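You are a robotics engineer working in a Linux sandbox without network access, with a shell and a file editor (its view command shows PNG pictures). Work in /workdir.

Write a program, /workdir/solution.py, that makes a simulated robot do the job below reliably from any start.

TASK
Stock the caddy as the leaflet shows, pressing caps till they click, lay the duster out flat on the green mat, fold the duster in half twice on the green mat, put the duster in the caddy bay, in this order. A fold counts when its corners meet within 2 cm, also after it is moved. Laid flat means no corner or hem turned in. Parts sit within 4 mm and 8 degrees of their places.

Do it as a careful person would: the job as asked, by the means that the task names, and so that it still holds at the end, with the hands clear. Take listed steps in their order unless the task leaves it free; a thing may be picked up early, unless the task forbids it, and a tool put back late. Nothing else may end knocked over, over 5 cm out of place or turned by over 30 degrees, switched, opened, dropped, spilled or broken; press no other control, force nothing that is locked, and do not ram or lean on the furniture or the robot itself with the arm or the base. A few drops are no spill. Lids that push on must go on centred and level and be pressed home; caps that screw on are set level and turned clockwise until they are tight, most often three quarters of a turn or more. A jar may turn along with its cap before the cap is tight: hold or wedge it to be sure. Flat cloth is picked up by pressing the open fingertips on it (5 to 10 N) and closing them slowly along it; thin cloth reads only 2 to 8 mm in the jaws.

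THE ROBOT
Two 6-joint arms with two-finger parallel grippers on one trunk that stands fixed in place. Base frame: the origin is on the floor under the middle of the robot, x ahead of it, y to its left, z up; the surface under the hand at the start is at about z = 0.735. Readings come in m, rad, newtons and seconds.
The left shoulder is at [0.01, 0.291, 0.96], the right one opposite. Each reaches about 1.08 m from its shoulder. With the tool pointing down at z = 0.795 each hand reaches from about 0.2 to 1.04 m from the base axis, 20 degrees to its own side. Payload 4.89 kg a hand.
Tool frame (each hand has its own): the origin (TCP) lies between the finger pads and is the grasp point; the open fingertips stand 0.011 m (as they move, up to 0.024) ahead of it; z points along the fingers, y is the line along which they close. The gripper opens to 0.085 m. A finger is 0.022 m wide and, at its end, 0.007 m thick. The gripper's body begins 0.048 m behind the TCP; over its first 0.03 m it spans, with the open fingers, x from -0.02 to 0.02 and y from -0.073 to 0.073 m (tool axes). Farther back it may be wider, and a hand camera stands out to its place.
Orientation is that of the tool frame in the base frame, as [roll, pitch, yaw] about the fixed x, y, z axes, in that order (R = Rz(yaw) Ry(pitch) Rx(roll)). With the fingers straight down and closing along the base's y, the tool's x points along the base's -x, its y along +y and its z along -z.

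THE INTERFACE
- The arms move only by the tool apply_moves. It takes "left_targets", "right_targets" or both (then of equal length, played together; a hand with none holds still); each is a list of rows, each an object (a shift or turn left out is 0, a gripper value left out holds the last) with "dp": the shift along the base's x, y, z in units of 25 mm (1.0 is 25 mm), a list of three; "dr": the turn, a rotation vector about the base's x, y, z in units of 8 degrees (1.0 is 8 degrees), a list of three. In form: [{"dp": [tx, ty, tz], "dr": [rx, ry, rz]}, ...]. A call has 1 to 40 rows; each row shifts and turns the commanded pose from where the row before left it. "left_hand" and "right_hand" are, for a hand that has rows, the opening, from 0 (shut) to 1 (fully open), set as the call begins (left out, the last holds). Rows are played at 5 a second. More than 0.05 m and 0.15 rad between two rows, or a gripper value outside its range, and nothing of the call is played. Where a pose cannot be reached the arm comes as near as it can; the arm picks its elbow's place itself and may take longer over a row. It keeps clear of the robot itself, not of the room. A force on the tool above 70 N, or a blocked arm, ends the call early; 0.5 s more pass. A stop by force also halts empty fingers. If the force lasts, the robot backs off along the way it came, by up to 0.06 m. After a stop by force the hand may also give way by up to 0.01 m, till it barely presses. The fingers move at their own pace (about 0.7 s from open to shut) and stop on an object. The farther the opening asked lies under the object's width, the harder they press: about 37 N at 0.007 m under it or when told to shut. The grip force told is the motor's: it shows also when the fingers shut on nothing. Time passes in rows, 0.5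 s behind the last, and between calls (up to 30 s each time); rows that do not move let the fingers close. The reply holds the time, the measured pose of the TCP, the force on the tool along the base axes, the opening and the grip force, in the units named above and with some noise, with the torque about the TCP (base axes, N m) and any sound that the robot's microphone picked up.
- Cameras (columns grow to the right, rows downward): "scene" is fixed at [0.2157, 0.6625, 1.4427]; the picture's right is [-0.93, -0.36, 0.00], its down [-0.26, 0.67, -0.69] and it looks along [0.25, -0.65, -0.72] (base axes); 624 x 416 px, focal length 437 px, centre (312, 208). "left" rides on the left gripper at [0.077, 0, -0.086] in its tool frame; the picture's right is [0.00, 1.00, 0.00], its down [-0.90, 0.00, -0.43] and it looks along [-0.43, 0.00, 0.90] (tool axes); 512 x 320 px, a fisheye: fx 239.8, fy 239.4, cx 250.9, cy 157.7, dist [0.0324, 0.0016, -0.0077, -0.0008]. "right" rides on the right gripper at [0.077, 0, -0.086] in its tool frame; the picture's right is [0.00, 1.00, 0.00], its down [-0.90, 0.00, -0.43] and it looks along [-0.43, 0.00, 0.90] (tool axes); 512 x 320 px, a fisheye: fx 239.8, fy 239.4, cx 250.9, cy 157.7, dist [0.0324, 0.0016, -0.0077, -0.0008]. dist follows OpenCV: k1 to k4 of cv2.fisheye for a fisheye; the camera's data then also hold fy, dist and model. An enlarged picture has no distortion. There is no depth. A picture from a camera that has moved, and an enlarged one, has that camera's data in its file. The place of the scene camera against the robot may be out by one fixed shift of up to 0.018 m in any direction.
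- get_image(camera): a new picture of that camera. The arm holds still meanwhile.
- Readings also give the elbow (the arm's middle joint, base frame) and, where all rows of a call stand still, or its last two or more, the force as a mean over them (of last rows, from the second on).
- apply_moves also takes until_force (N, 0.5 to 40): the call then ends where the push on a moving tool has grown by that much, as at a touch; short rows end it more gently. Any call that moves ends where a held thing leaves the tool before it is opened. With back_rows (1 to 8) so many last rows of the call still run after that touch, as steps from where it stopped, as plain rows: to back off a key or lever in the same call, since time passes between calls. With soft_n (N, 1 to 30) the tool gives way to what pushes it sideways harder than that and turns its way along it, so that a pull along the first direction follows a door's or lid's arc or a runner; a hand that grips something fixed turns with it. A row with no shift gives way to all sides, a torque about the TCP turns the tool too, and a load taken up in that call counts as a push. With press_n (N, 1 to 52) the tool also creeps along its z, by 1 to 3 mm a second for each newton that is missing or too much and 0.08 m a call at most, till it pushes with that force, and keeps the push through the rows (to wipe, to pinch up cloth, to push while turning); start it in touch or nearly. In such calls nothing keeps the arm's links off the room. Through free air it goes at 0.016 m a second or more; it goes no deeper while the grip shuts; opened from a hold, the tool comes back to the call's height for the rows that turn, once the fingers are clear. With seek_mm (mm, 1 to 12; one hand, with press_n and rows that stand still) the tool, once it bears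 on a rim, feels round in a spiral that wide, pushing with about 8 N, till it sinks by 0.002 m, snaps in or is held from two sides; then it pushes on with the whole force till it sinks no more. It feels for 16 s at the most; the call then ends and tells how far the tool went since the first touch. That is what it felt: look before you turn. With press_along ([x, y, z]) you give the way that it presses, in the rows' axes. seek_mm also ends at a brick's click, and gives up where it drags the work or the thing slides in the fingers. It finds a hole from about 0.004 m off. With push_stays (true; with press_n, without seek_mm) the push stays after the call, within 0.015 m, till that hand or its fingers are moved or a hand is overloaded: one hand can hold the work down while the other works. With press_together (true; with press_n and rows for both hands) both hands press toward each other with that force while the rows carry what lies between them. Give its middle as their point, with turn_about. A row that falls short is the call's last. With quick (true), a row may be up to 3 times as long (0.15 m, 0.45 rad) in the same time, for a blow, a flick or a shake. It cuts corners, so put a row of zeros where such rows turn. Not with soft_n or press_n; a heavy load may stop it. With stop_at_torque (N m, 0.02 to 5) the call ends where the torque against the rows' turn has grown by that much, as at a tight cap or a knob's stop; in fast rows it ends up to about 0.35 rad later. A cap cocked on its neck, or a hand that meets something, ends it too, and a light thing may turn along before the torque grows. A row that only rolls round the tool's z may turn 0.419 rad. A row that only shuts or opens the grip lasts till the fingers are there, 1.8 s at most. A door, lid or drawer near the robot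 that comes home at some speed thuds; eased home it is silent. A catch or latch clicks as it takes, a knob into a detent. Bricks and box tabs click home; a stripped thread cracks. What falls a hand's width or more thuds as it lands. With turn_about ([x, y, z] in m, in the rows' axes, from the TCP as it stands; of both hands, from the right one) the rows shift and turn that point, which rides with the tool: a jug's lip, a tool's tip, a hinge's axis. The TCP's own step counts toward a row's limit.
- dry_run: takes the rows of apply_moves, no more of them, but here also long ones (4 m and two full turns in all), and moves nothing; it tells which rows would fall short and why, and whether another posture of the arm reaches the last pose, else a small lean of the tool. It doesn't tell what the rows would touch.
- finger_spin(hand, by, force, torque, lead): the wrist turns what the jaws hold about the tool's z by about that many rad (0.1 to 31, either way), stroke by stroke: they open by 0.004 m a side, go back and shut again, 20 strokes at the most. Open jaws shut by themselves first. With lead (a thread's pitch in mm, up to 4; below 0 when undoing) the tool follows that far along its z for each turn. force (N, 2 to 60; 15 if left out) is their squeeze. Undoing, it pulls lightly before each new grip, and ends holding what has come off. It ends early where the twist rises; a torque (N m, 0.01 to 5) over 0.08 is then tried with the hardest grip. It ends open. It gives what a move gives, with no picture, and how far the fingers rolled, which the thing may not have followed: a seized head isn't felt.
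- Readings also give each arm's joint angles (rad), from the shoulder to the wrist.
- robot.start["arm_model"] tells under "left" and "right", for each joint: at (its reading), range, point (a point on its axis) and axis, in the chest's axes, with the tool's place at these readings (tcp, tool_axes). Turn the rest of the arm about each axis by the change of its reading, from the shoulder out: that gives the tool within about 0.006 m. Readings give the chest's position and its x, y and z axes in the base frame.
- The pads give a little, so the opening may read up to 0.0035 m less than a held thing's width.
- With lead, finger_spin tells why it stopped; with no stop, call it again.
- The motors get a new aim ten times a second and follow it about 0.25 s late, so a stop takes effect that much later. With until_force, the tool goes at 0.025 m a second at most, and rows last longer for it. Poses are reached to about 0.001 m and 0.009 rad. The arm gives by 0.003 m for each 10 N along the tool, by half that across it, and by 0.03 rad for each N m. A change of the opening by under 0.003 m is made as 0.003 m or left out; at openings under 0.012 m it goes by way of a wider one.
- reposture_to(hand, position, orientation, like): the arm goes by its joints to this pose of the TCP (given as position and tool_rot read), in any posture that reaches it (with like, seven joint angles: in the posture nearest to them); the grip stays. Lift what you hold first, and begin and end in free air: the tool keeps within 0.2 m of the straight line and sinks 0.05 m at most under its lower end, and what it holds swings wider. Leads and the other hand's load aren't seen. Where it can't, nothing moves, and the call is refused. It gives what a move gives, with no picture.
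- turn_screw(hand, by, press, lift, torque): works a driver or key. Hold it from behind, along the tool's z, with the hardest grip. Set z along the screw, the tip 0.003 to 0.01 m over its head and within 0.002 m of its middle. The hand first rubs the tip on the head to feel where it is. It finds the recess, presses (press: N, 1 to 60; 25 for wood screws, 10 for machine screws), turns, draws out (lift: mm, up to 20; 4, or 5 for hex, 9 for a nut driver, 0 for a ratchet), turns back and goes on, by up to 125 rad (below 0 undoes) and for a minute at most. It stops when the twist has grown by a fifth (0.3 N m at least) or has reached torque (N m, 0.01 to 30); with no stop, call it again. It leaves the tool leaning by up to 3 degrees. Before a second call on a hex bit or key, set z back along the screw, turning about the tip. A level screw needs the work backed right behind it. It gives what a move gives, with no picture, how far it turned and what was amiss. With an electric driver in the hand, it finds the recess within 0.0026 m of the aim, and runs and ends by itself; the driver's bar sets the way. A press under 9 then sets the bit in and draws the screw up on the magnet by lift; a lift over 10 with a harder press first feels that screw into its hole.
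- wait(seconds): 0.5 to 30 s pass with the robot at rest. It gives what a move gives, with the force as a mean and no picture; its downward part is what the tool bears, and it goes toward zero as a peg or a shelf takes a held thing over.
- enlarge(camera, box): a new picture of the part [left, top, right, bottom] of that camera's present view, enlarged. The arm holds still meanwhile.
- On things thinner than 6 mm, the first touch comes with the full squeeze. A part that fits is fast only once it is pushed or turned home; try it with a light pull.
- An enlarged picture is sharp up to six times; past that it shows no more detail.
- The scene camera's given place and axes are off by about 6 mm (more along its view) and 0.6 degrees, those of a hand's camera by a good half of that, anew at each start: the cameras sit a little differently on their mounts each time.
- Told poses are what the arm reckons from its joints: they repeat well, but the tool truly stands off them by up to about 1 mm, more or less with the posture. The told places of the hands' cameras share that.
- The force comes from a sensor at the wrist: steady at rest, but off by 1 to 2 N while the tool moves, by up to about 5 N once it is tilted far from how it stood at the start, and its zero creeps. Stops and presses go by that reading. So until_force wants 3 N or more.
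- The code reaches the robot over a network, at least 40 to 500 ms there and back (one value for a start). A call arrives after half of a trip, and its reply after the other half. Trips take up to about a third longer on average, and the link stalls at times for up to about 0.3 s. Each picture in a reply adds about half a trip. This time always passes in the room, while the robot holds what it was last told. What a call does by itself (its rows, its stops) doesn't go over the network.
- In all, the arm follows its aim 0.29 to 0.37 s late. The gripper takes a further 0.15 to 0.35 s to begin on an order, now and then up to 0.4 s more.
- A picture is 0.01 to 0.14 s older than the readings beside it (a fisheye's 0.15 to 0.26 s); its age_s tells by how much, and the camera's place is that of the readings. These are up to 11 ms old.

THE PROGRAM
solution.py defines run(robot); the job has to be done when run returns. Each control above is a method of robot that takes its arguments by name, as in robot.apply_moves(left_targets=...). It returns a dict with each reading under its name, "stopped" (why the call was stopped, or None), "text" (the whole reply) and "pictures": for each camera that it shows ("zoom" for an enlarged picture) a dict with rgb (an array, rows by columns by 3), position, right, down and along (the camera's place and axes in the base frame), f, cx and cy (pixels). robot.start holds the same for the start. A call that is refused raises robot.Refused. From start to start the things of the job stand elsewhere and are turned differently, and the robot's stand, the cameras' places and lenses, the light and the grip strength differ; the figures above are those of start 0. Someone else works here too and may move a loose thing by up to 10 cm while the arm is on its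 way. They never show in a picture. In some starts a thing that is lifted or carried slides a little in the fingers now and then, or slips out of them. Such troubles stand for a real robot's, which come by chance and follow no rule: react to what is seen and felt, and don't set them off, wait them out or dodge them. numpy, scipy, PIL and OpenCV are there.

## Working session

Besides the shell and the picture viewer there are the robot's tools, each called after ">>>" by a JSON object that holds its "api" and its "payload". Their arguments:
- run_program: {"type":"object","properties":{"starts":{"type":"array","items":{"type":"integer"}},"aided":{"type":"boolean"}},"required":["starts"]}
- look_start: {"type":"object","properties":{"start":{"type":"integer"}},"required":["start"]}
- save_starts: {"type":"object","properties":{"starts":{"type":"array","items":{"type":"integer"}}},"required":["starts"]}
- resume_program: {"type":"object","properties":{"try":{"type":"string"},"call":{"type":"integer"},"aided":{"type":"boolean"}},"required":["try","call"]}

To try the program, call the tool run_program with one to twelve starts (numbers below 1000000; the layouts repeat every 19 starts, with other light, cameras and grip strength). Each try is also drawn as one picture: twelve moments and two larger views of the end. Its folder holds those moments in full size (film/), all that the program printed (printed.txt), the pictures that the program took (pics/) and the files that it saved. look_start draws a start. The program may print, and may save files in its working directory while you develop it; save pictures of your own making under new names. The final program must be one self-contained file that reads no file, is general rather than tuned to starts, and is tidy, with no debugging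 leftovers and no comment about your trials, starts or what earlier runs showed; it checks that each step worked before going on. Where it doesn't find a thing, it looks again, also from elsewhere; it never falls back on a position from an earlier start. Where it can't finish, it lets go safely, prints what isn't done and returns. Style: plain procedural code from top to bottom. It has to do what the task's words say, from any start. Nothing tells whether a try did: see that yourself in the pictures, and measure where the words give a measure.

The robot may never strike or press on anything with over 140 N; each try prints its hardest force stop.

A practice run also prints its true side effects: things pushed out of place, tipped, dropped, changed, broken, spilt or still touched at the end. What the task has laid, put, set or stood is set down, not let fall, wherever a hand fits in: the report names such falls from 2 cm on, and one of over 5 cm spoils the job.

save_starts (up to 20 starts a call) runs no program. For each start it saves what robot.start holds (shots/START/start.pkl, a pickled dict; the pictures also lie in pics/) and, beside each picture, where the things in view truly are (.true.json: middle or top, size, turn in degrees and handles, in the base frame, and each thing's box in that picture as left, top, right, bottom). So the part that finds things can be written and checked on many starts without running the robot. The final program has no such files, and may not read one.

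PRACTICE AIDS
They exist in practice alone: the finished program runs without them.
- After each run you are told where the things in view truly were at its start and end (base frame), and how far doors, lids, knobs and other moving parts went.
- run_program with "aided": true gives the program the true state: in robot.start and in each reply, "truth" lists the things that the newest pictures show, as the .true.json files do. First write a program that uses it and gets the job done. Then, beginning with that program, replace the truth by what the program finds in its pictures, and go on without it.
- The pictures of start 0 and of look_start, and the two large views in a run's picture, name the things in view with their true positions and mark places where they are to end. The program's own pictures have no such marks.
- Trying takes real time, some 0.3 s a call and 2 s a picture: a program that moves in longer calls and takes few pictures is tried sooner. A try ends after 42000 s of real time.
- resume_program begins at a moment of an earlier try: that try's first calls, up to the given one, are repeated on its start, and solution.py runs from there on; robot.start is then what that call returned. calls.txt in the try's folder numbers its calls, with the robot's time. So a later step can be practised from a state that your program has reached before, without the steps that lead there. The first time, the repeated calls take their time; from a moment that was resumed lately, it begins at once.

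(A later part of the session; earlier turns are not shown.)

```bash
cd /workdir && cat src/p4_fold.py
```

```text
# ---------------------------------------------------------------- folding and packing

INSET = 0.02


def fold_once(rim):
    """Pinch the middles of the near and far hems, lift until the halves hang together, and draw them out to the right.

    The right hand keeps its hold on the near end of the fold."""
    ahead = heading(bot["mat"]["yaw"])
    near, far, along = midline(rim, ahead)
    if not pinch({"left": pose(far - INSET * along + 0.036 * UP, bearing(along)),
                  "right": pose(near + INSET * along + 0.036 * UP, bearing(along) + np.pi)}):
        return False
    grips = {hand: here(hand) for hand in SIDE}
    middle = np.mean([crest(grip) for grip in grips.values()], axis=0)
    swing = wrap(bearing(ahead) - bearing(along))

    def held(across, height, tip):
        turn = Rotation.from_rotvec(tip * ahead) * Rotation.from_rotvec(swing * UP)
        return {hand: carried(grips[hand], middle, mat_point(0.0, across, MAT_TOP + height), turn.as_rotvec()) for hand in SIDE}

    if not carry({hand: shifted(grips[hand], 0.15 * UP) for hand in SIDE}, held(0.07, 0.175, 0.0), held(0.06, 0.15, 0.0),
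                 held(0.0, 0.11, 0.15), held(-0.092, 0.035, 0.5), held(-0.10, 0.025, 0.5), step=0.012):
        return False
    slip_off({"left": 0.04 * np.cross(ahead, UP)})
    return holds_cloth("right")


def crest(where):
    """Where the top of a pinched-up fold lies between the pads."""
    return where[:3] + 0.006 * tool_axes(where)[:, 2]


def slip_off(runs):
    """Open the fingers and draw them off the cloth level, which tips what they held over flat."""
    set_jaws({hand: gap(hand) + 0.012 for hand in runs})
    away = {hand: shifted(here(hand), run + 0.004 * UP) for hand, run in runs.items()}
    play(route([away, {hand: shifted(away[hand], 0.06 * UP) for hand in runs}], step=0.012))
    play(route([{hand: shifted(risen(hand, CLEAR), run) for hand, run in runs.items()}]))


def view_strip():
    """Look at the duster that is folded once; the middle of its fold, its axes and the places of both grips, or None if it lies badly."""
    spot = mat_point(0.0, -0.03, MAT_TOP + 0.002)
    set_jaws({"left": OPEN})
    rim = duster_outline(look_from("left", spot, 0.5, field=0.95), spot)
    log_truth("view", None)
    if rim is None or not folded(rim, 1, here("right")[:2]):
        return None
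    axes = spin(bearing(midline(rim, heading(bot["mat"]["yaw"]))[2]))
    corners = sorted((at_height(corner, spot[2]) for corner in frame_of(rim)), key=lambda corner: corner @ axes[:, 1])
    pivot = np.mean(corners[:2], axis=0)
    near, far = sorted((corners[2:] - pivot) @ axes, key=lambda corner: corner[0])
    log("strip", (near * 1000).round(), (far * 1000).round(), ((crest(here("right")) - pivot) @ axes * 1000).round())
    return {"place": pivot, "axes": axes, "near": near, "far": far, "radius": (pivot - crest(here("right"))) @ axes[:, 0]}


def flap_turn(angle, roll):
    """A turn of the strip's near end, in the strip's axes, about a line at that angle to its fold."""
    return Rotation.from_rotvec(-roll * heading(-angle))


def at_fold(strip, angle, roll, lift=0.0, place=None):
    """The right hand's goal as it goes with the near end: lifted by so much, or else at that place over the strip."""
    spoke, hemward, _ = flap_turn(angle, roll).apply(np.diag([-1.0, 1.0, 1.0]))
    liked = unit(np.array([0.0, 1.25 - angle / np.pi, -1.0]))
    fingers = unit(liked - 0.55 * (liked @ spoke) * spoke)
    tips = 0.02 * hemward + (place or strip["radius"] * spoke + lift * UP)
    return {"right": gripping(point_of(strip, tips), *[fingers, unit(np.cross(spoke, fingers))] @ strip["axes"].T, np.pi / 2)}


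def at_hem(strip, angle, roll, lift=0.0, place=None):
    """The same for the left hand, which holds the two loose corners."""
    turn = flap_turn(angle, roll)
    tips = place or turn.apply(strip["near"] + [0.014, -0.038, 0.0]) + lift * UP
    return {"left": gripping(point_of(strip, tips), *turn.apply([heading(0.39), UP]) @ strip["axes"].T, -1.0)}


def take_loose_corners(strip):
    """The right hand lifts the near end until it stands as a taut triangle, and the left one takes both its layers by their faces."""
    if not carry(*(at_fold(strip, np.pi / 4, roll, 0.018 * np.sin(roll)) for roll in np.linspace(0.4, np.pi / 2, 4)), step=0.012):
        return False
    log_truth("stood", "right")
    grip = shifted(at_hem(strip, np.pi / 4, np.pi / 2)["left"], strip["axes"] @ [-0.003, -0.003, 0.0])
    course = (-0.03, 0.1), (-0.03, 0.0), (0.005, -0.009), (0.001, -0.008), (0.0, -0.004), (0.0, 0.0)
    stops = within_reach(*({"left": shifted(grip, dip * tool_axes(grip)[:, 2] + rise * UP)} for dip, rise in course), level_pads=True)
    if not stops:
        return False
    move(stops[0], jaws={"left": 0.06})
    move(*stops[1:3], step=0.015)
    log_peek("left")
    for stop, opening in zip(stops[3:], (0.036, 0.024, 0.013)):
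        move(stop, jaws={"left": opening})
    set_jaws({"left": 0.0})
    log("straddled", gap("left"), gap("right"))
    log_truth("straddled", "left")
    return holds_cloth("left")


def fold_again():
    """Lay the strip's near end over onto the far one, on a path that leaves it hanging slack so that the fold comes in the middle."""
    strip = view_strip()
    if not strip or not take_loose_corners(strip):
        return False
    stops = [at_fold(strip, angle, np.pi / 2, lift) | at_hem(strip, angle, np.pi / 2, 0.008)
             for angle, lift in ((0.95, 0.014), (1.25, 0.011))]
    for roll, run, height in ((1.67, 0.035, 0.139), (2.02, 0.375, 0.109), (2.4, 0.70, 0.064), (2.8, 0.93, 0.029), (3.0, 1.0, 0.0165)):
        stops.append(at_fold(strip, np.pi / 2, roll, place=(run * (strip["radius"] - 0.005), 0.0, height * strip["radius"] / 0.131))
                     | at_hem(strip, np.pi / 2, min(roll, 2.2), place=(run * (strip["far"][0] - 0.0205), strip["far"][1] - 0.033, 1.03 * height)))
    if not carry(*stops, step=0.012):
        return False
    log_truth("placed", "left")
    log_peek("left", 0.18)
    slip_off({"left": strip["axes"] @ [0.012, 0.02, 0.0], "right": strip["axes"] @ [0.0, -0.035, 0.0]})
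    return True


def scoop(edge, inward, push):
    """Take all layers by their edge with the right hand: one pad pushes against it and lifts it, and the other closes on it."""
    wide, slant, floor = 0.07, 0.12, 0.0
    yaw = grip_across(edge, inward, 0.0)[3]

    def pad_at(reach, height, lean, opening=wide):
        where = pose([0.0, 0.0, 0.0], yaw, lean, bearing(inward))
        across = np.sin(lean) * UP + np.cos(lean) * inward
        ahead = (0.024 - 0.013 * (opening / OPEN) ** 2.7) * tool_axes(where)[:, 2]
        middle = edge + reach * inward + (floor + height) * UP + opening / 2 * across
        return {"right": carried(where, ahead, middle, across * tilt * (lean - slant))}

    for tilt in (0.0, 0.25, 0.5, -0.25, 0.75):
        approach = pad_at(-0.015, 0.15, slant), pad_at(-0.015, 0.012, slant)
        if reachable(*approach, *(pad_at(push, 0.012, SCOOP_LEAN, opening) for opening in (wide, 0.0))):
            break
    else:
        return False
    move(*approach, jaws={"right": wide})
    for _ in range(3):
        feel(pad_at(-0.015, -0.006, slant), 3)
        if here("right")[2] < pad_at(0.0, 0.004, slant)["right"][2]:
            break
    else:
        return False
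    floor = here("right")[2] - pad_at(0.0, 0.0, slant)["right"][2]
    play(route([pad_at(0.005, 0.0, slant)], step=0.004), press_n=3)
    play(route([pad_at((0.005 + push) / 2, 0.006, slant), pad_at(push - 0.001, 0.011, SCOOP_LEAN / 2),
                pad_at(push, 0.012, SCOOP_LEAN)], step=0.003, turn=0.09))
    for opening in np.linspace(wide, 0.0, 5)[1:]:
        play(route([pad_at(push, 0.012, SCOOP_LEAN, opening)]), {"right": opening})
    stay(["right"], 2)
    log("scooped", tilt, round(floor, 4), gap("right"))
    return 0.0018 < gap("right") < 0.01


def drag_into_bay(rim, tries):
    """Take the packet by its closed corner and draw it over a corner of the bay, along the bay's diagonal."""
    park("left")
    clear_mat()
    frame = frame_of(rim)
    corner = frame[np.argmax(frame @ heading(bot["mat"]["yaw"] - 2.1)[:2])]
    inward = at_height(unit(frame.mean(0) - corner), 0.0)
    corner = at_height(corner, MAT_TOP) + inward * ((rim - corner) @ inward[:2]).min()
    if not scoop(corner, inward, (0.016, 0.011, 0.02)[tries % 3]):
        return
    log_offs("scooped")
    bay, sockets = at_height(bot["caddy"]["place"], MAT_TOP), bearing(bot["caddy"]["axes"][:, 0])
    way = max((heading(sockets + turn) for turn in (-np.pi / 4, np.pi / 4)), key=lambda way: way @ (bay - corner))
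    grip = here("right")
    yaw = grip[3] + wrap(bearing(way) - bearing(-inward))
    if carry(*({"right": where} for where in (
            on_tips(corner - 0.01 * inward + 0.022 * UP, grip[3], grip[4:]), on_tips(bay - 0.20 * way + 0.025 * UP, yaw, -0.6 * way),
            on_tips(bay - 0.165 * way + 0.043 * UP, yaw, -0.6 * way),
            on_tips(bay - 0.05 * way + 0.043 * UP, yaw, -0.5 * way), on_tips(bay + 0.06 * way + 0.04 * UP, yaw, 0.2 * heading(sockets)),
            on_tips(bay + 0.092 * way + 0.034 * UP, yaw, 0.2 * heading(sockets)))), step=0.012):
        log_peek("right")
        slip_off({"right": 0.015 * way})


def pack_duster():
    """Look at the duster, do the step that its state calls for, and so on until it lies folded in the bay."""
    spot, packet, drags = mat_point(0.18, -0.33), False, 0
    while len(bot["lays"]) < 80 and in_a_row("missed") < 4:
        try:
            set_down()
            rim = view_duster(at_height(spot, MAT_TOP + 0.008 * packet), 0.42 if packet else 0.55)
            log_sides(rim, packet)
            packet = packet and folded(rim, 2) and drags < 7
            if packet and np.abs(on_caddy(rim)).max() < 0.106:
                return
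            log_stage(int(packet), drags)
            if packet and on_mat(rim):
                step, spot, drags = "dragged", bot["caddy"]["place"], drags + 1
                drag_into_bay(rim, drags - 1)
            elif folded(rim, 0) and on_mat(rim):
                step, spot, drags = "folded", mat_point(0.04, -0.03), 0
                packet = fold_once(rim) and fold_again()
            else:
                spot, packet = mat_point(0.0, 0.0), False
                step = spread(rim)
        except RuntimeError as trouble:
            print("trying again:", trouble)
            log("TROUBLE", traceback.format_exc()[-400:])
            step = "missed"
        bot["lays"].append(step)
    raise RuntimeError("the duster won't come right")


# ---------------------------------------------------------------- moving the caddy

def see_caddy():
    go_and_face("right", bot["caddy"]["place"], 0.40, easy_yaw("right", bot["caddy"]["place"]))
    caddy = track_caddy()
    bot["caddy"] = caddy or bot["caddy"]
    return bool(caddy)


def carry_caddy(goal):
    """Take the caddy by a side wall, if it can be the one that goes ahead, lift it a little and set it down as the goal stands."""
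    caddy, pivot = bot["caddy"], np.array([0.025, 0.0, 0.0])
    facing = bearing(caddy["axes"][:, 0])
    turn = wrap(bearing(goal["axes"][:, 0]) - facing)
    start, end = point_of(caddy, pivot), at_height(point_of(goal, pivot), TABLE)
    easy = easy_yaw("right", (start + end) / 2) - turn / 2
    leading = np.copysign(1.0, heading(facing + turn / 2 + np.pi / 2) @ (end - start))
    for side, (along, about) in [(side, way) for way in ((0.04, 0.0), (-0.01, np.pi)) for side in (leading, -leading)]:
        grip = pose(point_of(caddy, np.array([along, side * 0.0985, 0.034])), easy + wrap(facing + about - easy))
        stops = [{"right": carried(grip, start, start + min(1.0, 1.5 * share) * (end - start) + 0.021 * UP, share * turn * UP)}
                 for share in np.linspace(0.0, 1.0, 7)]
        if reachable({"right": raised(grip, 0.90)}, *stops):
            break
    else:
        raise RuntimeError("the caddy is out of reach")
    move({"right": raised(grip, 0.90)}, {"right": shifted(grip, 0.03 * UP)}, jaws={"right": 0.016})
    feel({"right": grip}, 5)
    log("wall", side, along, round(turn, 2), (here("right") - grip)[:3].round(4), force("right"))
    if here("right")[2] < grip[2] + 0.008:
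        set_jaws({"right": 0.0})
        log("wall gap", gap("right"), force("right"), bot["now"]["right_wrist_torque"])
        if gap("right") > 0.002 and move(stops[0], step=0.004):
            log_caddy_state()
            play(route(stops[1:], step=0.005, turn=0.04), until_force=15)
            log_caddy_state()
            feel({"right": raised(here("right"), grip[2] - 0.002)}, 8, 0.002)
            swung = here("right")[3] - grip[3]
            place = here("right")[:3] + spin(swung) @ (caddy["place"] - grip[:3])
            bot["caddy"] = thing(CADDY, at_height(place, caddy["place"][2]), spin(facing + swung))
    set_jaws({"right": 0.016})
    move({"right": shifted(here("right"), 0.04 * UP)}, step=0.015)
    move({"right": raised(here("right"), CLEAR)})


def clear_mat():
    """Stand the caddy to the right of the mat, with a free corner of the bay toward it."""
    for _ in range(5):
        if not see_caddy():
            locate_caddy("right")
        facing = bearing(bot["caddy"]["axes"][:, 0])
        angle = min(bot["mat"]["yaw"] + np.radians([-60, -160]), key=lambda angle: abs(wrap(angle - facing)))
        place = bot["mat"]["middle"] + spin(bot["mat"]["yaw"]) @ [-0.075, -0.44, 0.0] - 0.025 * heading(angle)
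        if length((place - bot["caddy"]["place"])[:2]) < 0.025 and abs(wrap(angle - facing)) < 0.2:
            return
        carry_caddy(thing(CADDY, place, spin(angle)))
    raise RuntimeError("the caddy can't be moved off the mat")


def put_caddy_back(home):
    for _ in range(3):
        if not see_caddy():
            return
        turn = wrap(bearing(home["axes"][:, 0]) - bearing(bot["caddy"]["axes"][:, 0]))
        if length((home["place"] - bot["caddy"]["place"])[:2]) < 0.025 and abs(turn) < 0.25:
            return
        carry_caddy(home)
```

```bash
cd /workdir && cat src/p3_cloth.py
```

```text
# ---------------------------------------------------------------- seeing the mat and the duster

CLOTH = 0.296
MAT_TOP = 0.737
SCOOP_LEAN = 0.7


def mat_point(along, across, z=MAT_TOP):
    return at_height(bot["mat"]["centre"], z) + spin(bot["mat"]["yaw"]) @ [along, across, 0.0]


def locate_mat():
    for x, y in ((0.55, 0.22), (0.50, 0.05), (0.60, 0.40), (0.40, 0.22)):
        spot = np.array([x, y, MAT_TOP])
        for _ in range(2):
            colour, places = plan_view(look_from("left", spot, 0.55, field=1.15), spot, 0.36, MAT_TOP, 0.002)
            green = largest(ndimage.binary_opening(paint(colour, "mat"), iterations=3))
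            log_picture("mat", colour * (1 - 0.5 * green[..., None]))
            if green.sum() < 5000:
                break
            centre, sides, angle = cv2.minAreaRect((places[green][:, :2] * 1000).astype(np.float32))
            spot = at_height(np.array(centre) / 1000, MAT_TOP)
            log("mat", spot.round(3), np.round(sides), round(angle, 1))
            if 385 < min(sides) and 408 < max(sides) < 440:
                handy = np.clip([0.52, 0.15, MAT_TOP], spot - [0.03, 0.018, 0.0], spot + [0.025, 0.0, 0.0])
                bot["mat"] = {"middle": spot, "centre": handy, "yaw": wrap(np.radians(angle), np.pi / 2)}
                return
    raise RuntimeError("the green mat is not to be seen")


def duster_outline(view, centre):
    """The duster's outline on a level plane, anticlockwise with a point every millimetre."""
    colour, places = plan_view(view, centre, 0.30, centre[2] + 0.002)
    mask = ndimage.binary_fill_holes(largest(ndimage.binary_opening(paint(colour, "yellow"), iterations=2)))
    log_picture("plan", colour)
    if mask.sum() < 4000:
        return None
    cells = max(cv2.findContours(mask.astype(np.uint8), cv2.RETR_EXTERNAL, cv2.CHAIN_APPROX_NONE)[0], key=len)[:, 0]
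    rim = ndimage.gaussian_filter1d(places[cells[:, 1], cells[:, 0], :2], 1.2, axis=0, mode="wrap")
    if area(rim) < 0:
        rim = rim[::-1]
    rim = np.vstack([rim, rim[:1]])
    run = np.concatenate([[0.0], np.cumsum(length(np.diff(rim, axis=0)))])
    marks = np.arange(0.0, run[-1], 0.001)
    return np.stack([np.interp(marks, run, rim[:, 0]), np.interp(marks, run, rim[:, 1])], -1)


def view_duster(spot, distance):
    """Look down on the duster, first at that spot and then all over the table; returns its outline."""
    for lookout in [spot, *(mat_point(along, across) for across in (-0.33, 0.0, -0.6, 0.3) for along in (0.18, -0.12))]:
        for _ in range(3):
            hand = "left" if lookout[1] > mat_point(0.0, -0.2)[1] else "right"
            park(OTHER[hand])
            if gap(hand) < OPEN - 0.005:
                set_jaws({hand: OPEN})
            rim = duster_outline(look_from(hand, lookout, distance, field=0.95), lookout)
            log_truth("view", None)
            if rim is None:
                break
            middle = (rim.min(0) + rim.max(0)) / 2
            if np.abs(rim - lookout[:2]).max() < 0.38 * distance or length(middle - lookout[:2]) < 0.02:
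                return rim
            lookout = at_height(middle, spot[2])
    raise RuntimeError("the duster is not to be found")


def cross(a, b):
    return a[..., 0] * b[..., 1] - a[..., 1] * b[..., 0]


def area(rim):
    return cross(rim, np.roll(rim, -1, axis=0)).sum() / 2


def rim_at(rim, mark):
    return rim[mark % len(rim)]


def stretch_of(rim, first, last):
    return rim_at(rim, np.arange(first, first + (last - first) % len(rim) + 1))


def bulge(points):
    return np.abs(cross(unit(points[-1] - points[0]), points - points[0])).max()


def tip_at(rim, mark):
    """A tip of the outline: its point, its two arms, the angle between them and the way that halves it."""
    back, ahead = (unit(rim_at(rim, mark + 42 * sense) - rim_at(rim, mark + 6 * sense)) for sense in (-1, 1))
    angle = (bearing(back) - bearing(ahead)) % (2 * np.pi)
    return {"mark": mark, "point": rim[mark], "back": back, "ahead": ahead, "angle": angle,
            "inward": heading(bearing(ahead) + angle / 2)[:2]}


def tips_of(rim, arm=28):
    before, after = unit(rim - np.roll(rim, arm, axis=0)), unit(np.roll(rim, -arm, axis=0) - rim)
    turn = np.arctan2(cross(before, after), (before * after).sum(-1))
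    marks = np.flatnonzero((turn > 0.7) & (turn == ndimage.maximum_filter1d(turn, 2 * arm, mode="wrap")))
    return [tip_at(rim, mark) for mark in marks]


def likely_edges(rim):
    """Pairs of tips that may be the two ends of one hem, the likeliest first; unless the duster lies mostly open, only sure ones."""
    found = []
    for first in tips_of(rim):
        for last in tips_of(rim):
            span, along = length(last["point"] - first["point"]), unit(last["point"] - first["point"])
            skews = np.arccos(np.clip([first["ahead"] @ along, -last["back"] @ along], -1, 1))
            oddness = np.abs(np.array([first["angle"], last["angle"]]) - np.pi / 2)
            if 0.17 < span < 0.32 and ((skews < 0.6) & (oddness < 0.35)).any() and skews.max() < 0.9:
                found.append((skews.sum() + oddness.sum() + 15 * abs(span - CLOTH) + along @ [0.1, 0.4], first, last))
    found.sort(key=lambda entry: entry[0])
    log("edges", [(round(float(flaw), 2), a["point"].round(2).tolist(), b["point"].round(2).tolist()) for flaw, a, b in found])
    return [(first, last) for flaw, first, last in found
            if (flaw < 0.75 or area(rim) > 0.62 * CLOTH ** 2) and clear_of_caddy(first["point"]) and clear_of_caddy(last["point"])]


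def four_corners(rim):
    """The marks of the outline's points nearest the corners of the rectangle round it, anticlockwise."""
    box = cv2.boxPoints(cv2.minAreaRect((rim * 1000).astype(np.float32))) / 1000.0
    if area(box) < 0:
        box = box[::-1]
    outward = unit(unit(box - np.roll(box, 1, axis=0)) + unit(box - np.roll(box, -1, axis=0)))
    return np.argmax(rim @ outward.T, axis=0)


def frame_of(rim):
    """Where the lines of the outline's four sides meet, anticlockwise."""
    marks = four_corners(rim)
    sides = [stretch_of(rim, a, b) for a, b in zip(marks, np.roll(marks, -1))]
    starts, ends = (np.array([side[k * len(side) // 6:(k + 2) * len(side) // 6 + 1].mean(0) for side in sides]) for k in (1, 3))
    ways, last_ways = unit(ends - starts), np.roll(unit(ends - starts), 1, axis=0)
    return starts + ways * (cross(np.roll(starts, 1, axis=0) - starts, last_ways) / (cross(ways, last_ways) + 1e-9))[:, None]


def midline(rim, way):
    """Of the two lines that halve the duster, the one nearer that way: its start, its end and its direction."""
    frame = frame_of(rim)
    halves = np.array([at_height(point, MAT_TOP) for point in (frame + np.roll(frame, 1, axis=0)) / 2])
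    ways = unit(halves - np.roll(halves, 2, axis=0))
    k = np.argmax(ways @ way)
    return halves[k - 2], halves[k], ways[k]


def folded(rim, folds, hidden=(0.0, 0.0)):
    """Is this, but for a spot that a hand hides, the outline of the duster with so many folds, flush and with nothing turned in?"""
    frame = frame_of(rim)
    sides = np.sort(length(frame - np.roll(frame, 1, axis=0)))
    surplus = sides - CLOTH * np.repeat([0.5 if folds > 0 else 1.0, 0.5 if folds > 1 else 1.0], 2)
    lacks = length(rim[:, None] - frame[length(frame - hidden) > 0.06]).min(0)
    inside = np.array([cv2.pointPolygonTest(frame.astype(np.float32), point.tolist(), True) for point in rim[length(rim - hidden) > 0.06]])
    log("folded?", folds, "share", round(area(rim) / CLOTH ** 2, 2), *(((surplus * 1000).round(), (lacks * 1000).round(), round(inside.min() * 1000), round(inside.max() * 1000)) if abs(surplus).max() < 0.05 else ()))
    most = 0.014 if folds else 0.0125 if in_a_row("smoothed") > 1 else 0.009
    return -0.016 - 0.003 * folds < surplus.min() and surplus.max() < 0.016 and lacks.max() < most and abs(inside).max() < 0.012


def on_mat(rim):
    return (np.abs((rim - bot["mat"]["middle"][:2]) @ spin(bot["mat"]["yaw"])[:2, :2]) < [0.212, 0.202]).all()


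def on_caddy(points):
    """Level points in the caddy's own axes."""
    return (points[..., :2] - bot["caddy"]["place"][:2]) @ bot["caddy"]["axes"][:2, :2]


def clear_of_caddy(spot):
    """Is there room for a pinch at the spot, off the bay's walls and away from the parts?"""
    own = on_caddy(spot)
    return abs(np.abs(own).max() - 0.099) > 0.045 and length(SOCKETS[:, :2] - own).min() > 0.125


# ---------------------------------------------------------------- pinching and laying

def holds_cloth(hand):
    return 0.0006 < gap(hand) < 0.02


def holds_fold(hand):
    return 0.00175 < gap(hand) < 0.02


def way_down(goals):
    """Stops that lead from above to these poses; None if they are out of reach or leave no room between the arms."""
    closer = {hand: raised(shifted(goal, [0.0, -0.008 * SIDE[hand], 0.0]), 0.758 - 0.01 * SIDE[hand]) for hand, goal in goals.items()}
    stops = within_reach({hand: raised(goal, 0.90) for hand, goal in goals.items()}, goals, closer, level_pads=True)
    return stops and stops[:2]


def pinch(goals, opening=0.04):
    """Press the open fingertips on the cloth at these poses, close them along it by steps, and shut them clear of the table."""
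    hands = sorted(goals, reverse=True)
    stops = way_down(goals)
    if not stops:
        return False
    move(*stops, jaws={h: opening for h in hands})
    for hand in hands:
        feel({hand: raised(here(hand), 0.752)}, 3)
    stay(hands, 2, press_n=5)
    for width in np.linspace(opening, 0.01, 5)[1:]:
        stay(hands, 1, {h: width for h in hands}, press_n=5)
    move({h: shifted(here(h), 0.004 * UP) for h in hands})
    set_jaws({h: 0.0 for h in hands})
    log("pinched", hands, [gap(h) for h in hands], [float(round(here(h)[2], 4)) for h in hands])
    return all(map(holds_fold, hands))


def let_go(*hands):
    """Open those of the hands that are down at the cloth and draw them off it, back along the fingers and then up."""
    hands = [hand for hand in hands if here(hand)[2] < 0.85 or holds_cloth(hand)]
    if hands:
        set_jaws({hand: max(0.016, 3.5 * gap(hand)) for hand in hands})
        away = {hand: shifted(here(hand), [*(-0.055 * here(hand)[4:]), 0.015]) for hand in hands}
        play(route([away, {hand: shifted(away[hand], 0.04 * UP) for hand in hands}], step=0.012))
        play(route([{hand: risen(hand, 0.90) for hand in hands}], step=0.025), {hand: 0.06 for hand in hands})


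def set_down():
    """Lower the duster onto the mat if a hand still holds it up, and let go."""
    high = [hand for hand in SIDE if holds_cloth(hand) and fingertips(here(hand))[2] > MAT_TOP + 0.04]
    if len(high) == 1 and not holds_cloth(OTHER[high[0]]):
        park(OTHER[high[0]])
    if high:
        middle = np.mean([fingertips(here(hand)) for hand in high], axis=0)
        goals = middle + 0.04 * UP, mat_point(-0.08, 0.0, min(middle[2] + 0.04, MAT_TOP + 0.25)), mat_point(0.07, 0.0, MAT_TOP + 0.03)
        carry(*({hand: shifted(here(hand), goal - middle) for hand in high} for goal in goals), step=0.02)
    let_go(*SIDE)


def grip_across(spot, way, liked, z=0.772):
    """The pose for a pinch at the spot, with the fingers closing along that way and a yaw near the liked one."""
    return pose(at_height(spot, z), liked + wrap(bearing(way) + np.pi / 2 - liked, np.pi))


def stretch():
    """Draw the hands apart until the cloth between them is just taut; returns the span between the fingertips."""
    left, right = here("left"), here("right")
    way = unit(left[:3] - right[:3])
    feel({"left": shifted(left, way * (0.45 - length(left[:3] - right[:3])))}, 4)
    span = length(fingertips(here("left")) - fingertips(here("right"))) - 0.006
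    log("span", round(span, 3), force("left"), force("right"), gap("left"), gap("right"))
    return span


def pair_poses(along, height, span, yaws, tip=0.42):
    """Both hands side by side over the mat, leaning in toward each other and, by tip, back."""
    return {hand: on_tips(mat_point(along, side * span / 2, MAT_TOP + height), yaws[hand],
                          spin(bot["mat"]["yaw"]) @ [-tip, -side * 0.42, 0.0]) for hand, side in SIDE.items()}


def carry(*stops, **pace):
    """Move what the hands hold through the goals; False if they are out of reach or it slips."""
    stops = within_reach(*stops)
    return bool(stops) and move(*stops, **pace)


def lay_out(hanging, lying):
    """Both hands hold the duster: lift it, pull it taut and draw it out over the mat from near to far, with those yaws."""
    apart = length(fingertips(here("left")) - fingertips(here("right")))
    if not carry({h: shifted(here(h), 0.05 * UP) for h in SIDE}, pair_poses(-0.10, 0.33, apart - 0.01, hanging, 0.2),
                 step=0.03, ease=0.5):
        return False
    span = stretch()
    log_truth("stretched", "left")
    return (holds_cloth("left") and holds_cloth("right") and carry(pair_poses(-0.22, 0.30, span, hanging), step=0.025, ease=1.0)
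            and not stay(list(SIDE), 3)
            and carry(pair_poses(-0.12, 0.225, span, hanging), pair_poses(0.075, 0.045, span, lying),
                      pair_poses(0.125, 0.016, span, lying), step=0.02))


def trail_way(hand):
    return heading(bot["mat"]["yaw"] - 1.21 * SIDE[hand])


def handy_yaw(hand, yaw):
    """The yaw, kept to those at which the hand works freely over the mat."""
    middle = easy_yaw(hand, bot["mat"]["centre"]) - 0.3 * SIDE[hand]
    return np.clip(yaw, middle - 1.0, middle + 1.0)


def trail_out(hand, *course):
    """Hang the duster over the mat and lower it, so that its lowest tip trails; each stop is a run, a height and a lean."""
    park(OTHER[hand])
    start, way = here(hand), trail_way(hand)
    yaw = handy_yaw(hand, start[3])
    for back in (-0.07,) if hand == "left" else (0.0, 0.05, 0.10):
        top, *lower = (on_tips(mat_point(0.0, 0.0, MAT_TOP + height) + max(run - back, -0.28) * way, yaw, lean * way)
                       for run, height, lean in course)
        lifted = pose(at_height(0.7 * start + 0.3 * top, top[2] + 0.06), yaw, 0.5, bearing(top[:3] - shoulder(hand)))
        stops = within_reach(*({hand: where} for where in (raised(start, max(start[2], 0.89)), lifted, top, *lower)))
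        if stops:
            return move(*stops[:3], step=0.035, ease=0.8) and not stay([hand], 3) and move(*stops[3:], step=0.02)
    return False


def view_held(holder):
    """The outline of the duster as the free hand sees it, and how far it trails from the holder."""
    spot = mat_point(0.0, 0.03 * SIDE[holder])
    set_jaws({OTHER[holder]: OPEN})
    rim = duster_outline(look_from(OTHER[holder], spot, 0.47, 0.9 * SIDE[holder], 0.38, field=1.0), spot)
    log_truth("held", None)
    if rim is None:
        return None, 0.0
    return rim, ((rim - fingertips(here(holder))[:2]) @ trail_way(holder)[:2]).max()


def trail(holder):
    """Trail the duster from high up, and from lower if it proves to hang short; returns its outline, or None."""
    for course, least in ((((0.12, 0.385, 0.7), (-0.15, 0.255, 0.5), (-0.24, 0.17, 0.4)), 0.17),
                          (((0.12, 0.29, 0.6), (-0.16, 0.14, 0.5), (-0.25, 0.04, 0.5)), 0.0)):
        if not trail_out(holder, *course):
            break
        rim, run = view_held(holder)
        log("trails", holder, round(run, 3))
        if run > least:
            return rim
    return None


def take_tip(hand, rim, way, margins, thickest=0.02):
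    """Pinch the duster as far out that way as a margin inside its outline allows; if that is no good, go on to the next margin."""
    grid = np.stack(np.meshgrid(*(np.arange(low, high, 0.005) for low, high in zip(rim.min(0), rim.max(0)))), -1).reshape(-1, 2)
    grid = grid[(length(grid - fingertips(here(OTHER[hand]))[:2]) > 0.13) & (length(grid - shoulder(hand)[:2]) < 0.92)]
    depths = np.array([cv2.pointPolygonTest(rim[::3].astype(np.float32), point.tolist(), True) for point in grid])
    spots = [max(filter(clear_of_caddy, grid[depths > margin]), key=lambda spot: spot @ way[:2], default=None) for margin in margins]
    spots = [spot for spot in spots if spot is not None]
    for k, spot in enumerate(spots):
        out = spot - grid[(depths > 0) & (length(grid - spot) < 0.08)].mean(0) + 0.003 * way[:2]
        grip = grip_across(spot, heading(bearing(out) + k * np.pi / 2), easy_yaw(hand, spot) - 0.4 * SIDE[hand], 0.80)
        log("take", hand, k, spot.round(3))
        if pinch({hand: grip}, 0.046) and (gap(hand) < thickest or k == len(spots) - 1):
            return True
        let_go(hand)
    return False


def open_up(rim, tries):
    """Open the duster hand over hand: the newest grip stays, the other hand takes the tip that trails, and both lay it out."""
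    holder = "right" if length(rim - shoulder("right")[:2]).min() < 0.86 else "left"
    park(OTHER[holder])
    if not take_tip(holder, rim, heading(1.2 + 2.4 * tries), (0.026, 0.036, 0.018)):
        return
    laid = False
    for _ in range(6):
        free = OTHER[holder]
        rim = view_held(holder)[0] if laid else trail(holder)
        log("HELD", holder, laid, rim is not None and round(area(rim) / CLOTH ** 2, 2))
        if rim is None or laid and likely_edges(rim):
            return
        if not (take_tip(free, rim, heading(bot["mat"]["yaw"] + 2.95 * SIDE[free]), (0.022, 0.04, 0.058), 0.0032) if laid
                else take_tip(free, rim, trail_way(holder), (0.021, 0.032, 0.014))):
            return
        turn = wrap(bot["mat"]["yaw"] + np.pi / 2 - bearing(here("left") - here("right")))
        yaws = {hand: handy_yaw(hand, here(hand)[3] + turn * (hand == free)) for hand in SIDE}
        laid = lay_out(yaws, yaws)
        holding = [hand for hand in (free, holder) if holds_cloth(hand)]
        if len(holding) != 1 and not (laid and holding):
            return
        holder = holding[0]
        let_go(OTHER[holder])


def lay_by_edge(first, last):
    """Pinch the duster at both ends of a hem and lay it out; False if the hands can't get at them."""
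    along = unit(last["point"] - first["point"])
    turns_over = along @ heading(1.4)[:2] < 0
    tips = dict(zip(SIDE, (first, last) if turns_over else (last, first)))
    facing = bearing(tips["left"]["point"] - tips["right"]["point"]) - np.pi / 2
    turn = wrap(bot["mat"]["yaw"] - facing)
    twists = (np.pi / 4, np.pi / 2) if turns_over else (-np.pi / 4, 0.0)
    grips = {hand: wrist_spared(hand, grip_across(tip["point"] + 0.02 * tip["inward"], tip["inward"],
                                                  facing - SIDE[hand] * (np.pi / 2 + twists[0])),
                                turn + SIDE[hand] * max(twists, key=abs)) for hand, tip in tips.items()}
    if length(grips["left"][:2] - grips["right"][:2]) < 0.17 or not way_down(grips):
        return False
    log("edge lay", "flip" if turns_over else "same", [round(grips[h][3], 1) for h in SIDE])
    pinch(grips, 0.046)
    for hand in SIDE:
        if not holds_fold(hand):
            let_go(hand)
            pinch({hand: shifted(grips[hand], at_height(0.009 * tips[hand]["inward"], 0.0))}, 0.046)
    if all(map(holds_fold, SIDE)):
        lay_out(*({hand: here(hand)[3] + turn + SIDE[hand] * twist for hand in SIDE} for twist in twists))
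    return True


def touch_down(grips, opening):
    """Set the fingertips on the cloth; False if a place is out of reach."""
    stops = within_reach({hand: raised(grip, 0.88) for hand, grip in grips.items()}, grips, level_pads=True)
    if stops:
        move(*stops, jaws={hand: opening for hand in grips})
        for hand in grips:
            feel({hand: raised(here(hand), 0.752)}, 3)
    return bool(stops)


def lift_off(*hands):
    move({hand: raised(here(hand), 0.79) for hand in hands}, step=0.008)
    move({hand: raised(here(hand), 0.88) for hand in hands})


def draw_out(hand, tip, out, lack):
    """One fingertip pins the cloth while the other, pressing on the corner's tip, opens and draws it out."""
    inset = 0.024 + 0.005 * (in_a_row("smoothed") % 2)
    if touch_down({hand: grip_across(tip - inset * out, out, -SIDE[hand] * 0.6, 0.785)}, 0.036):
        stay([hand], 2, press_n=5)
        start = here(hand)
        for run in np.linspace(0.0, lack + 0.002, 2 + int(lack / 0.007))[1:]:
            play({hand: [raised(shifted(start, run / 2 * out), here(hand)[2])]}, {hand: 0.036 + run}, press_n=5)
        lift_off(hand)


def wipe_out(hand, tip, out, lack):
    """Stroke a corner that lies turned in outward, with a pad just clear of the flat cloth."""
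    behind = max(0.027, lack + 0.006)
    if touch_down({hand: grip_across(tip - (behind - 0.03) * out, out, -SIDE[hand] * 0.6, 0.785)}, 0.06):
        low = shifted(here(hand), 0.0065 * UP)
        end = shifted(low, (behind + lack + 0.003) * out)
        play(route([{hand: low}, {hand: end}, {hand: raised(end, 0.79)}], step=0.008))
        play(route([{hand: raised(end, 0.88)}]))


def iron(rim):
    """Press on both ends of each diagonal in turn and draw them apart, which takes the curl and the waves out of the corners."""
    tips = np.array([at_height(rim[mark], MAT_TOP) for mark in four_corners(rim)])
    for ends in (tips[::2], tips[1::2]):
        ends = dict(zip(SIDE, ends[np.argsort(-ends[:, 1])]))
        way = unit(ends["left"] - ends["right"])
        if touch_down({hand: grip_across(ends[hand] - 0.014 * side * way, way, -side * 0.6, 0.785) for hand, side in SIDE.items()}, 0.0035):
            stay(list(SIDE), 1, press_n=4)
            log_truth("iron", "left")
            play(route([{hand: shifted(here(hand), 0.008 * side * way) for hand, side in SIDE.items()}], step=0.003), press_n=4)
            log_truth("iron", "left")
            lift_off(*SIDE)


def smooth_corners(rim):
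    """Where the duster lies square but for its corners, smooth those; False if it doesn't, or if that has stopped helping."""
    frame = frame_of(rim)
    outs = unit(frame - frame.mean(0))
    lacks = (frame * outs).sum(1) - (rim @ outs.T).max(0)
    if (np.abs(length(frame - np.roll(frame, 1, axis=0)) - CLOTH).max() > 0.016 or not 0.006 < lacks.max() < 0.05
            or in_a_row("smoothed") > 1 and lacks.sum() > bot["lack"] - 0.003):
        return False
    bot["lack"] = lacks.sum()
    fronts = [rim[rim @ out > (rim @ out).max() - 0.004] for out in outs]
    blunt = [lack > 0.023 or lack > 0.011 and np.ptp(cross(out, front)) > 0.025 for out, lack, front in zip(outs, lacks, fronts)]
    for k in sorted(np.flatnonzero(lacks > 0.005), key=lambda k: (blunt[k], outs[k, 1])):
        hand = "left" if outs[k, 1] > 0 else "right"
        log("corner", hand, round(lacks[k], 3), "wipe" if blunt[k] else "draw")
        park(OTHER[hand])
        tip = at_height(fronts[k].mean(0) + 0.0017 * outs[k], MAT_TOP)
        if blunt[k]:
            wipe_out(hand, tip, at_height(outs[k], 0.0), lacks[k])
            break
        draw_out(hand, tip, at_height(outs[k], 0.0), lacks[k])
    return True


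def in_a_row(name):
    """How many of the latest steps with the duster went by that name."""
    return next((k for k, past in enumerate(reversed(bot["lays"])) if past != name), len(bot["lays"]))


def spread(rim):
    """Take one step toward a duster that lies flat, the finest that its state allows; returns that step's name."""
    share = area(rim) / CLOTH ** 2
    if share > 0.85 and on_mat(rim) and smooth_corners(rim):
        return "smoothed"
    if (share > 0.8 or in_a_row("laid") < 3) and any(lay_by_edge(*edge) for edge in likely_edges(rim)):
        return "laid"
    open_up(rim, in_a_row("opened"))
    return "opened"
```

```bash
cd /workdir && cat src/p1_base.py
```

```text
"""Stock the cleaning caddy, spread the duster, fold it twice and put it in the caddy bay.

A hand's pose is six numbers: the TCP (x, y, z), the yaw of the tool, and its lean, a level
vector that points where the fingers point and is as long as their angle from straight down.
"""
import cv2
import numpy as np
from scipy import ndimage
from scipy.optimize import least_squares
from scipy.spatial import ConvexHull
from scipy.spatial.transform import Rotation

TABLE = 0.735
OPEN = 0.085
CLEAR = 0.93
UP = np.array([0.0, 0.0, 1.0])
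SIDE = {"left": 1, "right": -1}
OTHER = {"left": "right", "right": "left"}
DOWN = np.diag([-1.0, 1.0, -1.0])
LENS = np.array([0.077, 0.0, -0.086])
LENS_AXES = np.array([[0.0, -0.903, -0.43], [1.0, 0.0, 0.0], [0.0, -0.43, 0.903]])

# Hue from and to, in degrees, and the least and most saturation.
PAINTS = {"red": (345, 17, 0.45, 2), "orange": (17, 30, 0.62, 2), "brown": (25, 41, 0.42, 0.75),
          "yellow": (38, 64, 0.46, 2), "green": (78, 122, 0.40, 2), "mat": (112, 160, 0.17, 0.45),
          "teal": (160, 198, 0.25, 2), "blue": (198, 240, 0.20, 2)}

bot = {}


# ---------------------------------------------------------------- geometry

def heading(angle):
    return np.array([np.cos(angle), np.sin(angle), 0.0])


def bearing(vector):
    return np.arctan2(vector[1], vector[0])


def spin(angle):
    return Rotation.from_rotvec([0.0, 0.0, angle]).as_matrix()


def wrap(angle, period=2 * np.pi):
    return (angle + period / 2) % period - period / 2


def length(vector):
    return np.linalg.norm(vector, axis=-1)


def unit(vector):
    return vector / (length(vector)[..., None] + 1e-12)


def at_height(point, z):
    return np.array([point[0], point[1], z])


def pose(point, yaw=0.0, lean=0.0, toward=None):
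    """The fingers lean toward the bearing given, or else away from the hand's camera."""
    way = heading(yaw if toward is None else toward)
    return np.array([*point, yaw, lean * way[0], lean * way[1]])


def shifted(start, shift):
    return start + np.array([*shift, 0.0, 0.0, 0.0])


def raised(where, z):
    return np.array([where[0], where[1], z, *where[3:]])


def tool_axes(where):
    return Rotation.from_rotvec([where[5], -where[4], 0.0]).as_matrix() @ spin(where[3]) @ DOWN


def pose_from(point, axes, near):
    """The pose with these tool axes, its yaw counted so as to lie near the one given."""
    lean = unit(axes[:2, 2]) * np.arccos(np.clip(-axes[2, 2], -1, 1))
    twist = Rotation.from_rotvec([lean[1], -lean[0], 0.0]).as_matrix().T @ axes @ DOWN
    return np.array([*point, near + wrap(bearing(twist[:, 0]) - near), *lean])


def carried(where, point, goal, turn):
    """The pose at which a point that rides with the tool is at the goal, after a turn by that rotation vector."""
    turning = Rotation.from_rotvec(turn).as_matrix()
    return pose_from(goal + turning @ (where[:3] - point), turning @ tool_axes(where), where[3] + turn[2])


def fingertips(where):
    return where[:3] + 0.024 * tool_axes(where)[:, 2]


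def gripping(point, fingers, closing, near):
    """The pose with the shut fingertips at the point, the fingers pointing and closing those ways, and a yaw near the one given."""
    return pose_from(point - 0.024 * fingers, np.array([np.cross(closing, fingers), closing, fingers]).T, near)


def on_tips(point, yaw, lean):
    """The pose at which the shut fingertips are at the point."""
    where = np.array([0.0, 0.0, 0.0, yaw, lean[0], lean[1]])
    return shifted(where, point - fingertips(where))


# ---------------------------------------------------------------- readings and moves

def here(hand):
    now = bot["now"]
    axes = Rotation.from_euler("xyz", now[hand + "_tool_rot"]).as_matrix()
    joints = now[hand + "_joint angles"]
    return pose_from(now[hand + "_position"], axes, SIDE[hand] * (joints[6] - joints[0]))


def gap(hand):
    return bot["now"][hand + "_gripper_width"]


def force(hand):
    return np.array(bot["now"][hand + "_force"])


def easy_yaw(hand, point):
    """The yaw at which the wrist stands in the middle of its range."""
    reach = point[:2] - shoulder(hand)[:2]
    return bearing(reach) + SIDE[hand] * np.arcsin(min(1.0, 0.13 / length(reach)))


def wrist_spared(hand, where, turn):
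    """The grip, or the same one with the hand half a turn round if its wrist would come to its end during the turn."""
    off = where[3] + turn / 2 - easy_yaw(hand, where)
    if abs(off) + abs(turn) / 2 < 2.5 or abs(off) < np.pi / 2:
        return where
    return np.array([*where[:3], where[3] - np.pi * np.sign(off), *where[4:]])


def rows_through(start, path):
    rows = []
    for before, after in zip([start, *path], path):
        turn = Rotation.from_matrix(tool_axes(after) @ tool_axes(before).T).as_rotvec()
        rows.append({"dp": ((after[:3] - before[:3]) / 0.025).tolist(),
                     "dr": (turn / np.radians(8)).tolist()})
    return rows


def play(paths, jaws=None, **options):
    """Run the hands through lists of poses; returns why they were stopped, or None."""
    rows = {hand: rows_through(here(hand), path) for hand, path in paths.items()}
    for hand, opening in (jaws or {}).items():
        options[hand + "_hand"] = float(np.clip(opening / OPEN, 0, 1))
    count = len(next(iter(rows.values())))
    calls = -(-count // 40)
    for k in range(calls):
        part = slice(k * count // calls, (k + 1) * count // calls)
        targets = {hand + "_targets": rows[hand][part] for hand in rows}
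        bot["now"] = bot["robot"].apply_moves(**targets, **options)
        bot["clicks"] += sum(line.startswith("heard") and ("snap" in line or "click" in line)
                             for line in bot["now"]["text"].splitlines())
        stopped = bot["now"]["stopped"]
        if stopped and ("passed its limit" in stopped or "blocked" in stopped):
            raise RuntimeError("an arm ran into something")
        if stopped:
            return stopped
    return None


def line(starts, goals, step=0.045, turn=0.13, ease=0.0):
    """Straight paths of equal length; ease, up to 1, softens their start and end."""
    need = max(max(length(goals[h][:3] - starts[h][:3]) / step,
                   (abs(goals[h][3] - starts[h][3]) + length(goals[h][4:] - starts[h][4:])) / turn)
               for h in goals)
    count = max(1, int(np.ceil(need * (1 + ease))))
    share = np.arange(1, count + 1) / count
    share = share - ease * np.sin(2 * np.pi * share) / (2 * np.pi)
    return {h: [starts[h] + s * (goals[h] - starts[h]) for s in share] for h in goals}


def route(stops, **pace):
    """One path through several sets of goals."""
    starts = {hand: here(hand) for hand in stops[0]}
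    paths = {hand: [] for hand in starts}
    for goals in stops:
        for hand, part in line(starts, goals, **pace).items():
            paths[hand] += part
        starts = goals
    return paths


def move(*stops, jaws=None, **pace):
    """Go through the goals; False if something left the fingers on the way."""
    if play(route(stops, **pace), jaws):
        return False
    for _ in range(2):
        if max(length(here(hand)[:3] - goal[:3]) for hand, goal in stops[-1].items()) < 0.015:
            return True
        play(route(stops[-1:], step=0.02))
    raise RuntimeError("a hand can't get to where it is needed")


def short_hands(*stops):
    paths = route(stops, step=0.25, turn=0.6)
    targets = {hand + "_targets": rows_through(here(hand), paths[hand]) for hand in paths}
    text = bot["robot"].dry_run(**targets)["text"]
    if "every row is in reach" in text:
        return []
    return [hand for hand in paths if hand + " hand would" in text] or list(paths)


def reachable(*stops):
    return not short_hands(*stops)


def shoulder(hand):
    return np.array([0.06, 0.42 * SIDE[hand], 0.96])


def eased(hand, where, level_pads):
    """The pose leaning a little more, so that a far wrist comes nearer and one at the body moves off."""
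    wrist = where[:3] - 0.26 * tool_axes(where)[:, 2]
    change = np.zeros(3)
    if length(wrist - shoulder(hand)) > 0.80:
        change = unit(at_height(wrist - shoulder(hand), 0.0))
    elif wrist[0] < 0.36:
        change = heading(np.pi)
    if level_pads:
        change = heading(where[3]) * np.sign(change @ heading(where[3]))
    return on_tips(fingertips(where), where[3], where[4:] + 0.1 * change[:2])


def within_reach(*stops, level_pads=False):
    """The goals, with the hands leaning as they must to get there; None if no lean will do."""
    for _ in range(5 if level_pads else 9):
        short = short_hands(*stops)
        if not short:
            return stops
        stops = [{hand: eased(hand, where, level_pads) if hand in short else where for hand, where in goals.items()}
                 for goals in stops]
    return None


def stay(hands, rows=2, jaws=None, **options):
    return play({hand: [here(hand)] * rows for hand in hands}, jaws, **options)


def set_jaws(jaws):
    stay(list(jaws), 2, jaws)


def feel(goals, newtons, step=0.005):
    """Creep toward the goals; True if something was met on the way."""
    return play(route([goals], step=step), until_force=newtons) is not None


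def parked(hand):
    return pose([0.46, 0.50 * SIDE[hand] + 0.08, 1.10])


def risen(hand, z):
    """The hand's pose at least that high, and drawn in as far as the arm's length calls for."""
    where = raised(here(hand), max(z, here(hand)[2]))
    reach = where[:3] - 0.242 * tool_axes(where)[:, 2] - shoulder(hand)
    return shifted(where, -max(0.0, length(reach) - 0.87) * unit(at_height(reach, 0.0)))


def park(*hands):
    """Rise clear of everything on the table, then go aside."""
    hands = [hand for hand in hands if length(here(hand) - parked(hand)) > 0.03]
    if hands:
        move({hand: risen(hand, 0.95) for hand in hands}, {hand: parked(hand) for hand in hands})


# ---------------------------------------------------------------- cameras

def corrected(view, mount):
    """The view with its camera shifted and turned by mount, in the tool's axes."""
    told = np.array([view["right"], view["down"], view["along"]]).T
    return dict(view, origin=view["position"] + view["tool"] @ mount[:3],
                axes=Rotation.from_rotvec(view["tool"] @ mount[3:]).as_matrix() @ told)


def project(view, points):
    x, y, z = np.moveaxis((points - view["origin"]) @ view["axes"], -1, 0)
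    if view.get("model") != "fisheye":
        z = np.maximum(z, 1e-4)
        return np.stack([view["cx"] + view["f"] * x / z, view["cy"] + view["f"] * y / z], -1)
    off = np.hypot(x, y) + 1e-12
    angle = np.arctan2(off, z)
    scale = angle * np.polyval([*view["dist"][::-1], 1.0], angle ** 2) / off
    return np.stack([view["cx"] + view["f"] * x * scale, view["cy"] + view["fy"] * y * scale], -1)


def look(hand, point, size):
    """An enlarged picture of a field of that size round the point."""
    where = here(hand)
    axes = tool_axes(where)
    lens = dict(bot["lens"][hand], origin=where[:3] + axes @ LENS, axes=axes @ LENS_AXES)
    half = min(158.0, lens["f"] * np.arctan(size / 2 / length(point - lens["origin"])))
    u, v = np.clip(project(lens, point), half, np.array([512, 320]) - half)
    box = [float(edge) for edge in (u - half, v - half, u + half, v + half)]
    picture = bot["robot"].enlarge(camera=hand, box=box)["pictures"]["zoom"]
    view = dict(picture, tool=axes, size=size, colour=picture["rgb"].astype(np.float32) * bot["balance"][hand])
    log_view(view)
    return corrected(view, bot["mount"][hand])


def viewpoint(point, distance, yaw=0.0, slant=0.0, toward=None):
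    """The pose from which the camera sees the point clear of the fingers, at that slant from above."""
    where = pose([0.0, 0.0, 0.0], yaw, slant, toward)
    where[4:] -= 0.15 * heading(yaw)[:2]
    where[:3] = point - tool_axes(where) @ (LENS + distance * np.array([-np.sin(0.15), 0.0, np.cos(0.15)]))
    return where


def go_and_face(hand, point, distance, yaw=0.0, slant=0.0, toward=None):
    """Rise, and go to that viewpoint or one like it that is in reach."""
    above = {hand: risen(hand, CLEAR)}
    goals = [viewpoint(point, distance, yaw + turn, slant * share, toward)
             for share in (1.0, 0.6) for turn in (0.0, 0.7, -0.7, 1.4, -1.4)]
    goals += [viewpoint(point, distance, yaw, slant + more) for more in (0.15, 0.3, 0.6)]
    goal = next((goal for goal in goals if reachable(above, {hand: goal})), None)
    if goal is not None:
        move(above, {hand: goal})
        stay([hand], 1)


def look_from(hand, point, distance, yaw=0.0, slant=0.0, toward=None, field=0.74):
    """A picture from that viewpoint; field is its size as a share of the distance."""
    go_and_face(hand, point, distance, yaw, slant, toward)
    return look(hand, point, field * distance)


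def sample(image, pixels):
    pixels = pixels.astype(np.float32)
    return cv2.remap(image, pixels[..., 0], pixels[..., 1], cv2.INTER_LINEAR)


def plan_view(view, centre, half, z, cell=0.001):
    """The picture laid out on a level plane: its colours, and the place of each cell."""
    steps = np.arange(half, -half, -cell)
    x, y = np.meshgrid(centre[0] + steps, centre[1] + steps, indexing="ij")
    places = np.stack([x, y, np.full_like(x, z)], -1)
    return sample(view["colour"], project(view, places)), places


def tint(colour):
    """Hue in degrees, saturation from 0 to 1, and brightness."""
    soft = cv2.GaussianBlur(colour, (3, 3), 0)
    return np.moveaxis(cv2.cvtColor(soft, cv2.COLOR_RGB2HSV), -1, 0)


def paint(colour, name):
    hue, saturation, brightness = tint(colour)
    if name == "black":
        return brightness < 0.3 * np.percentile(brightness, 90)
    hue_from, hue_to, least, most = PAINTS[name]
    return ((hue - hue_from) % 360 < (hue_to - hue_from) % 360) & (least < saturation) & (saturation < most) & (brightness > 20)


def largest(mask):
    labels, count = ndimage.label(mask)
    if count == 0:
        return mask
    return labels == 1 + np.argmax(np.bincount(labels.ravel())[1:])


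def on_level(view, pixel, z):
    """Where the line of sight through a pixel meets that height."""
    ray = view["axes"] @ [pixel[0] - view["cx"], pixel[1] - view["cy"], view["f"]]
    return view["origin"] + ray * (z - view["origin"][2]) / min(ray[2], -1e-6)
```

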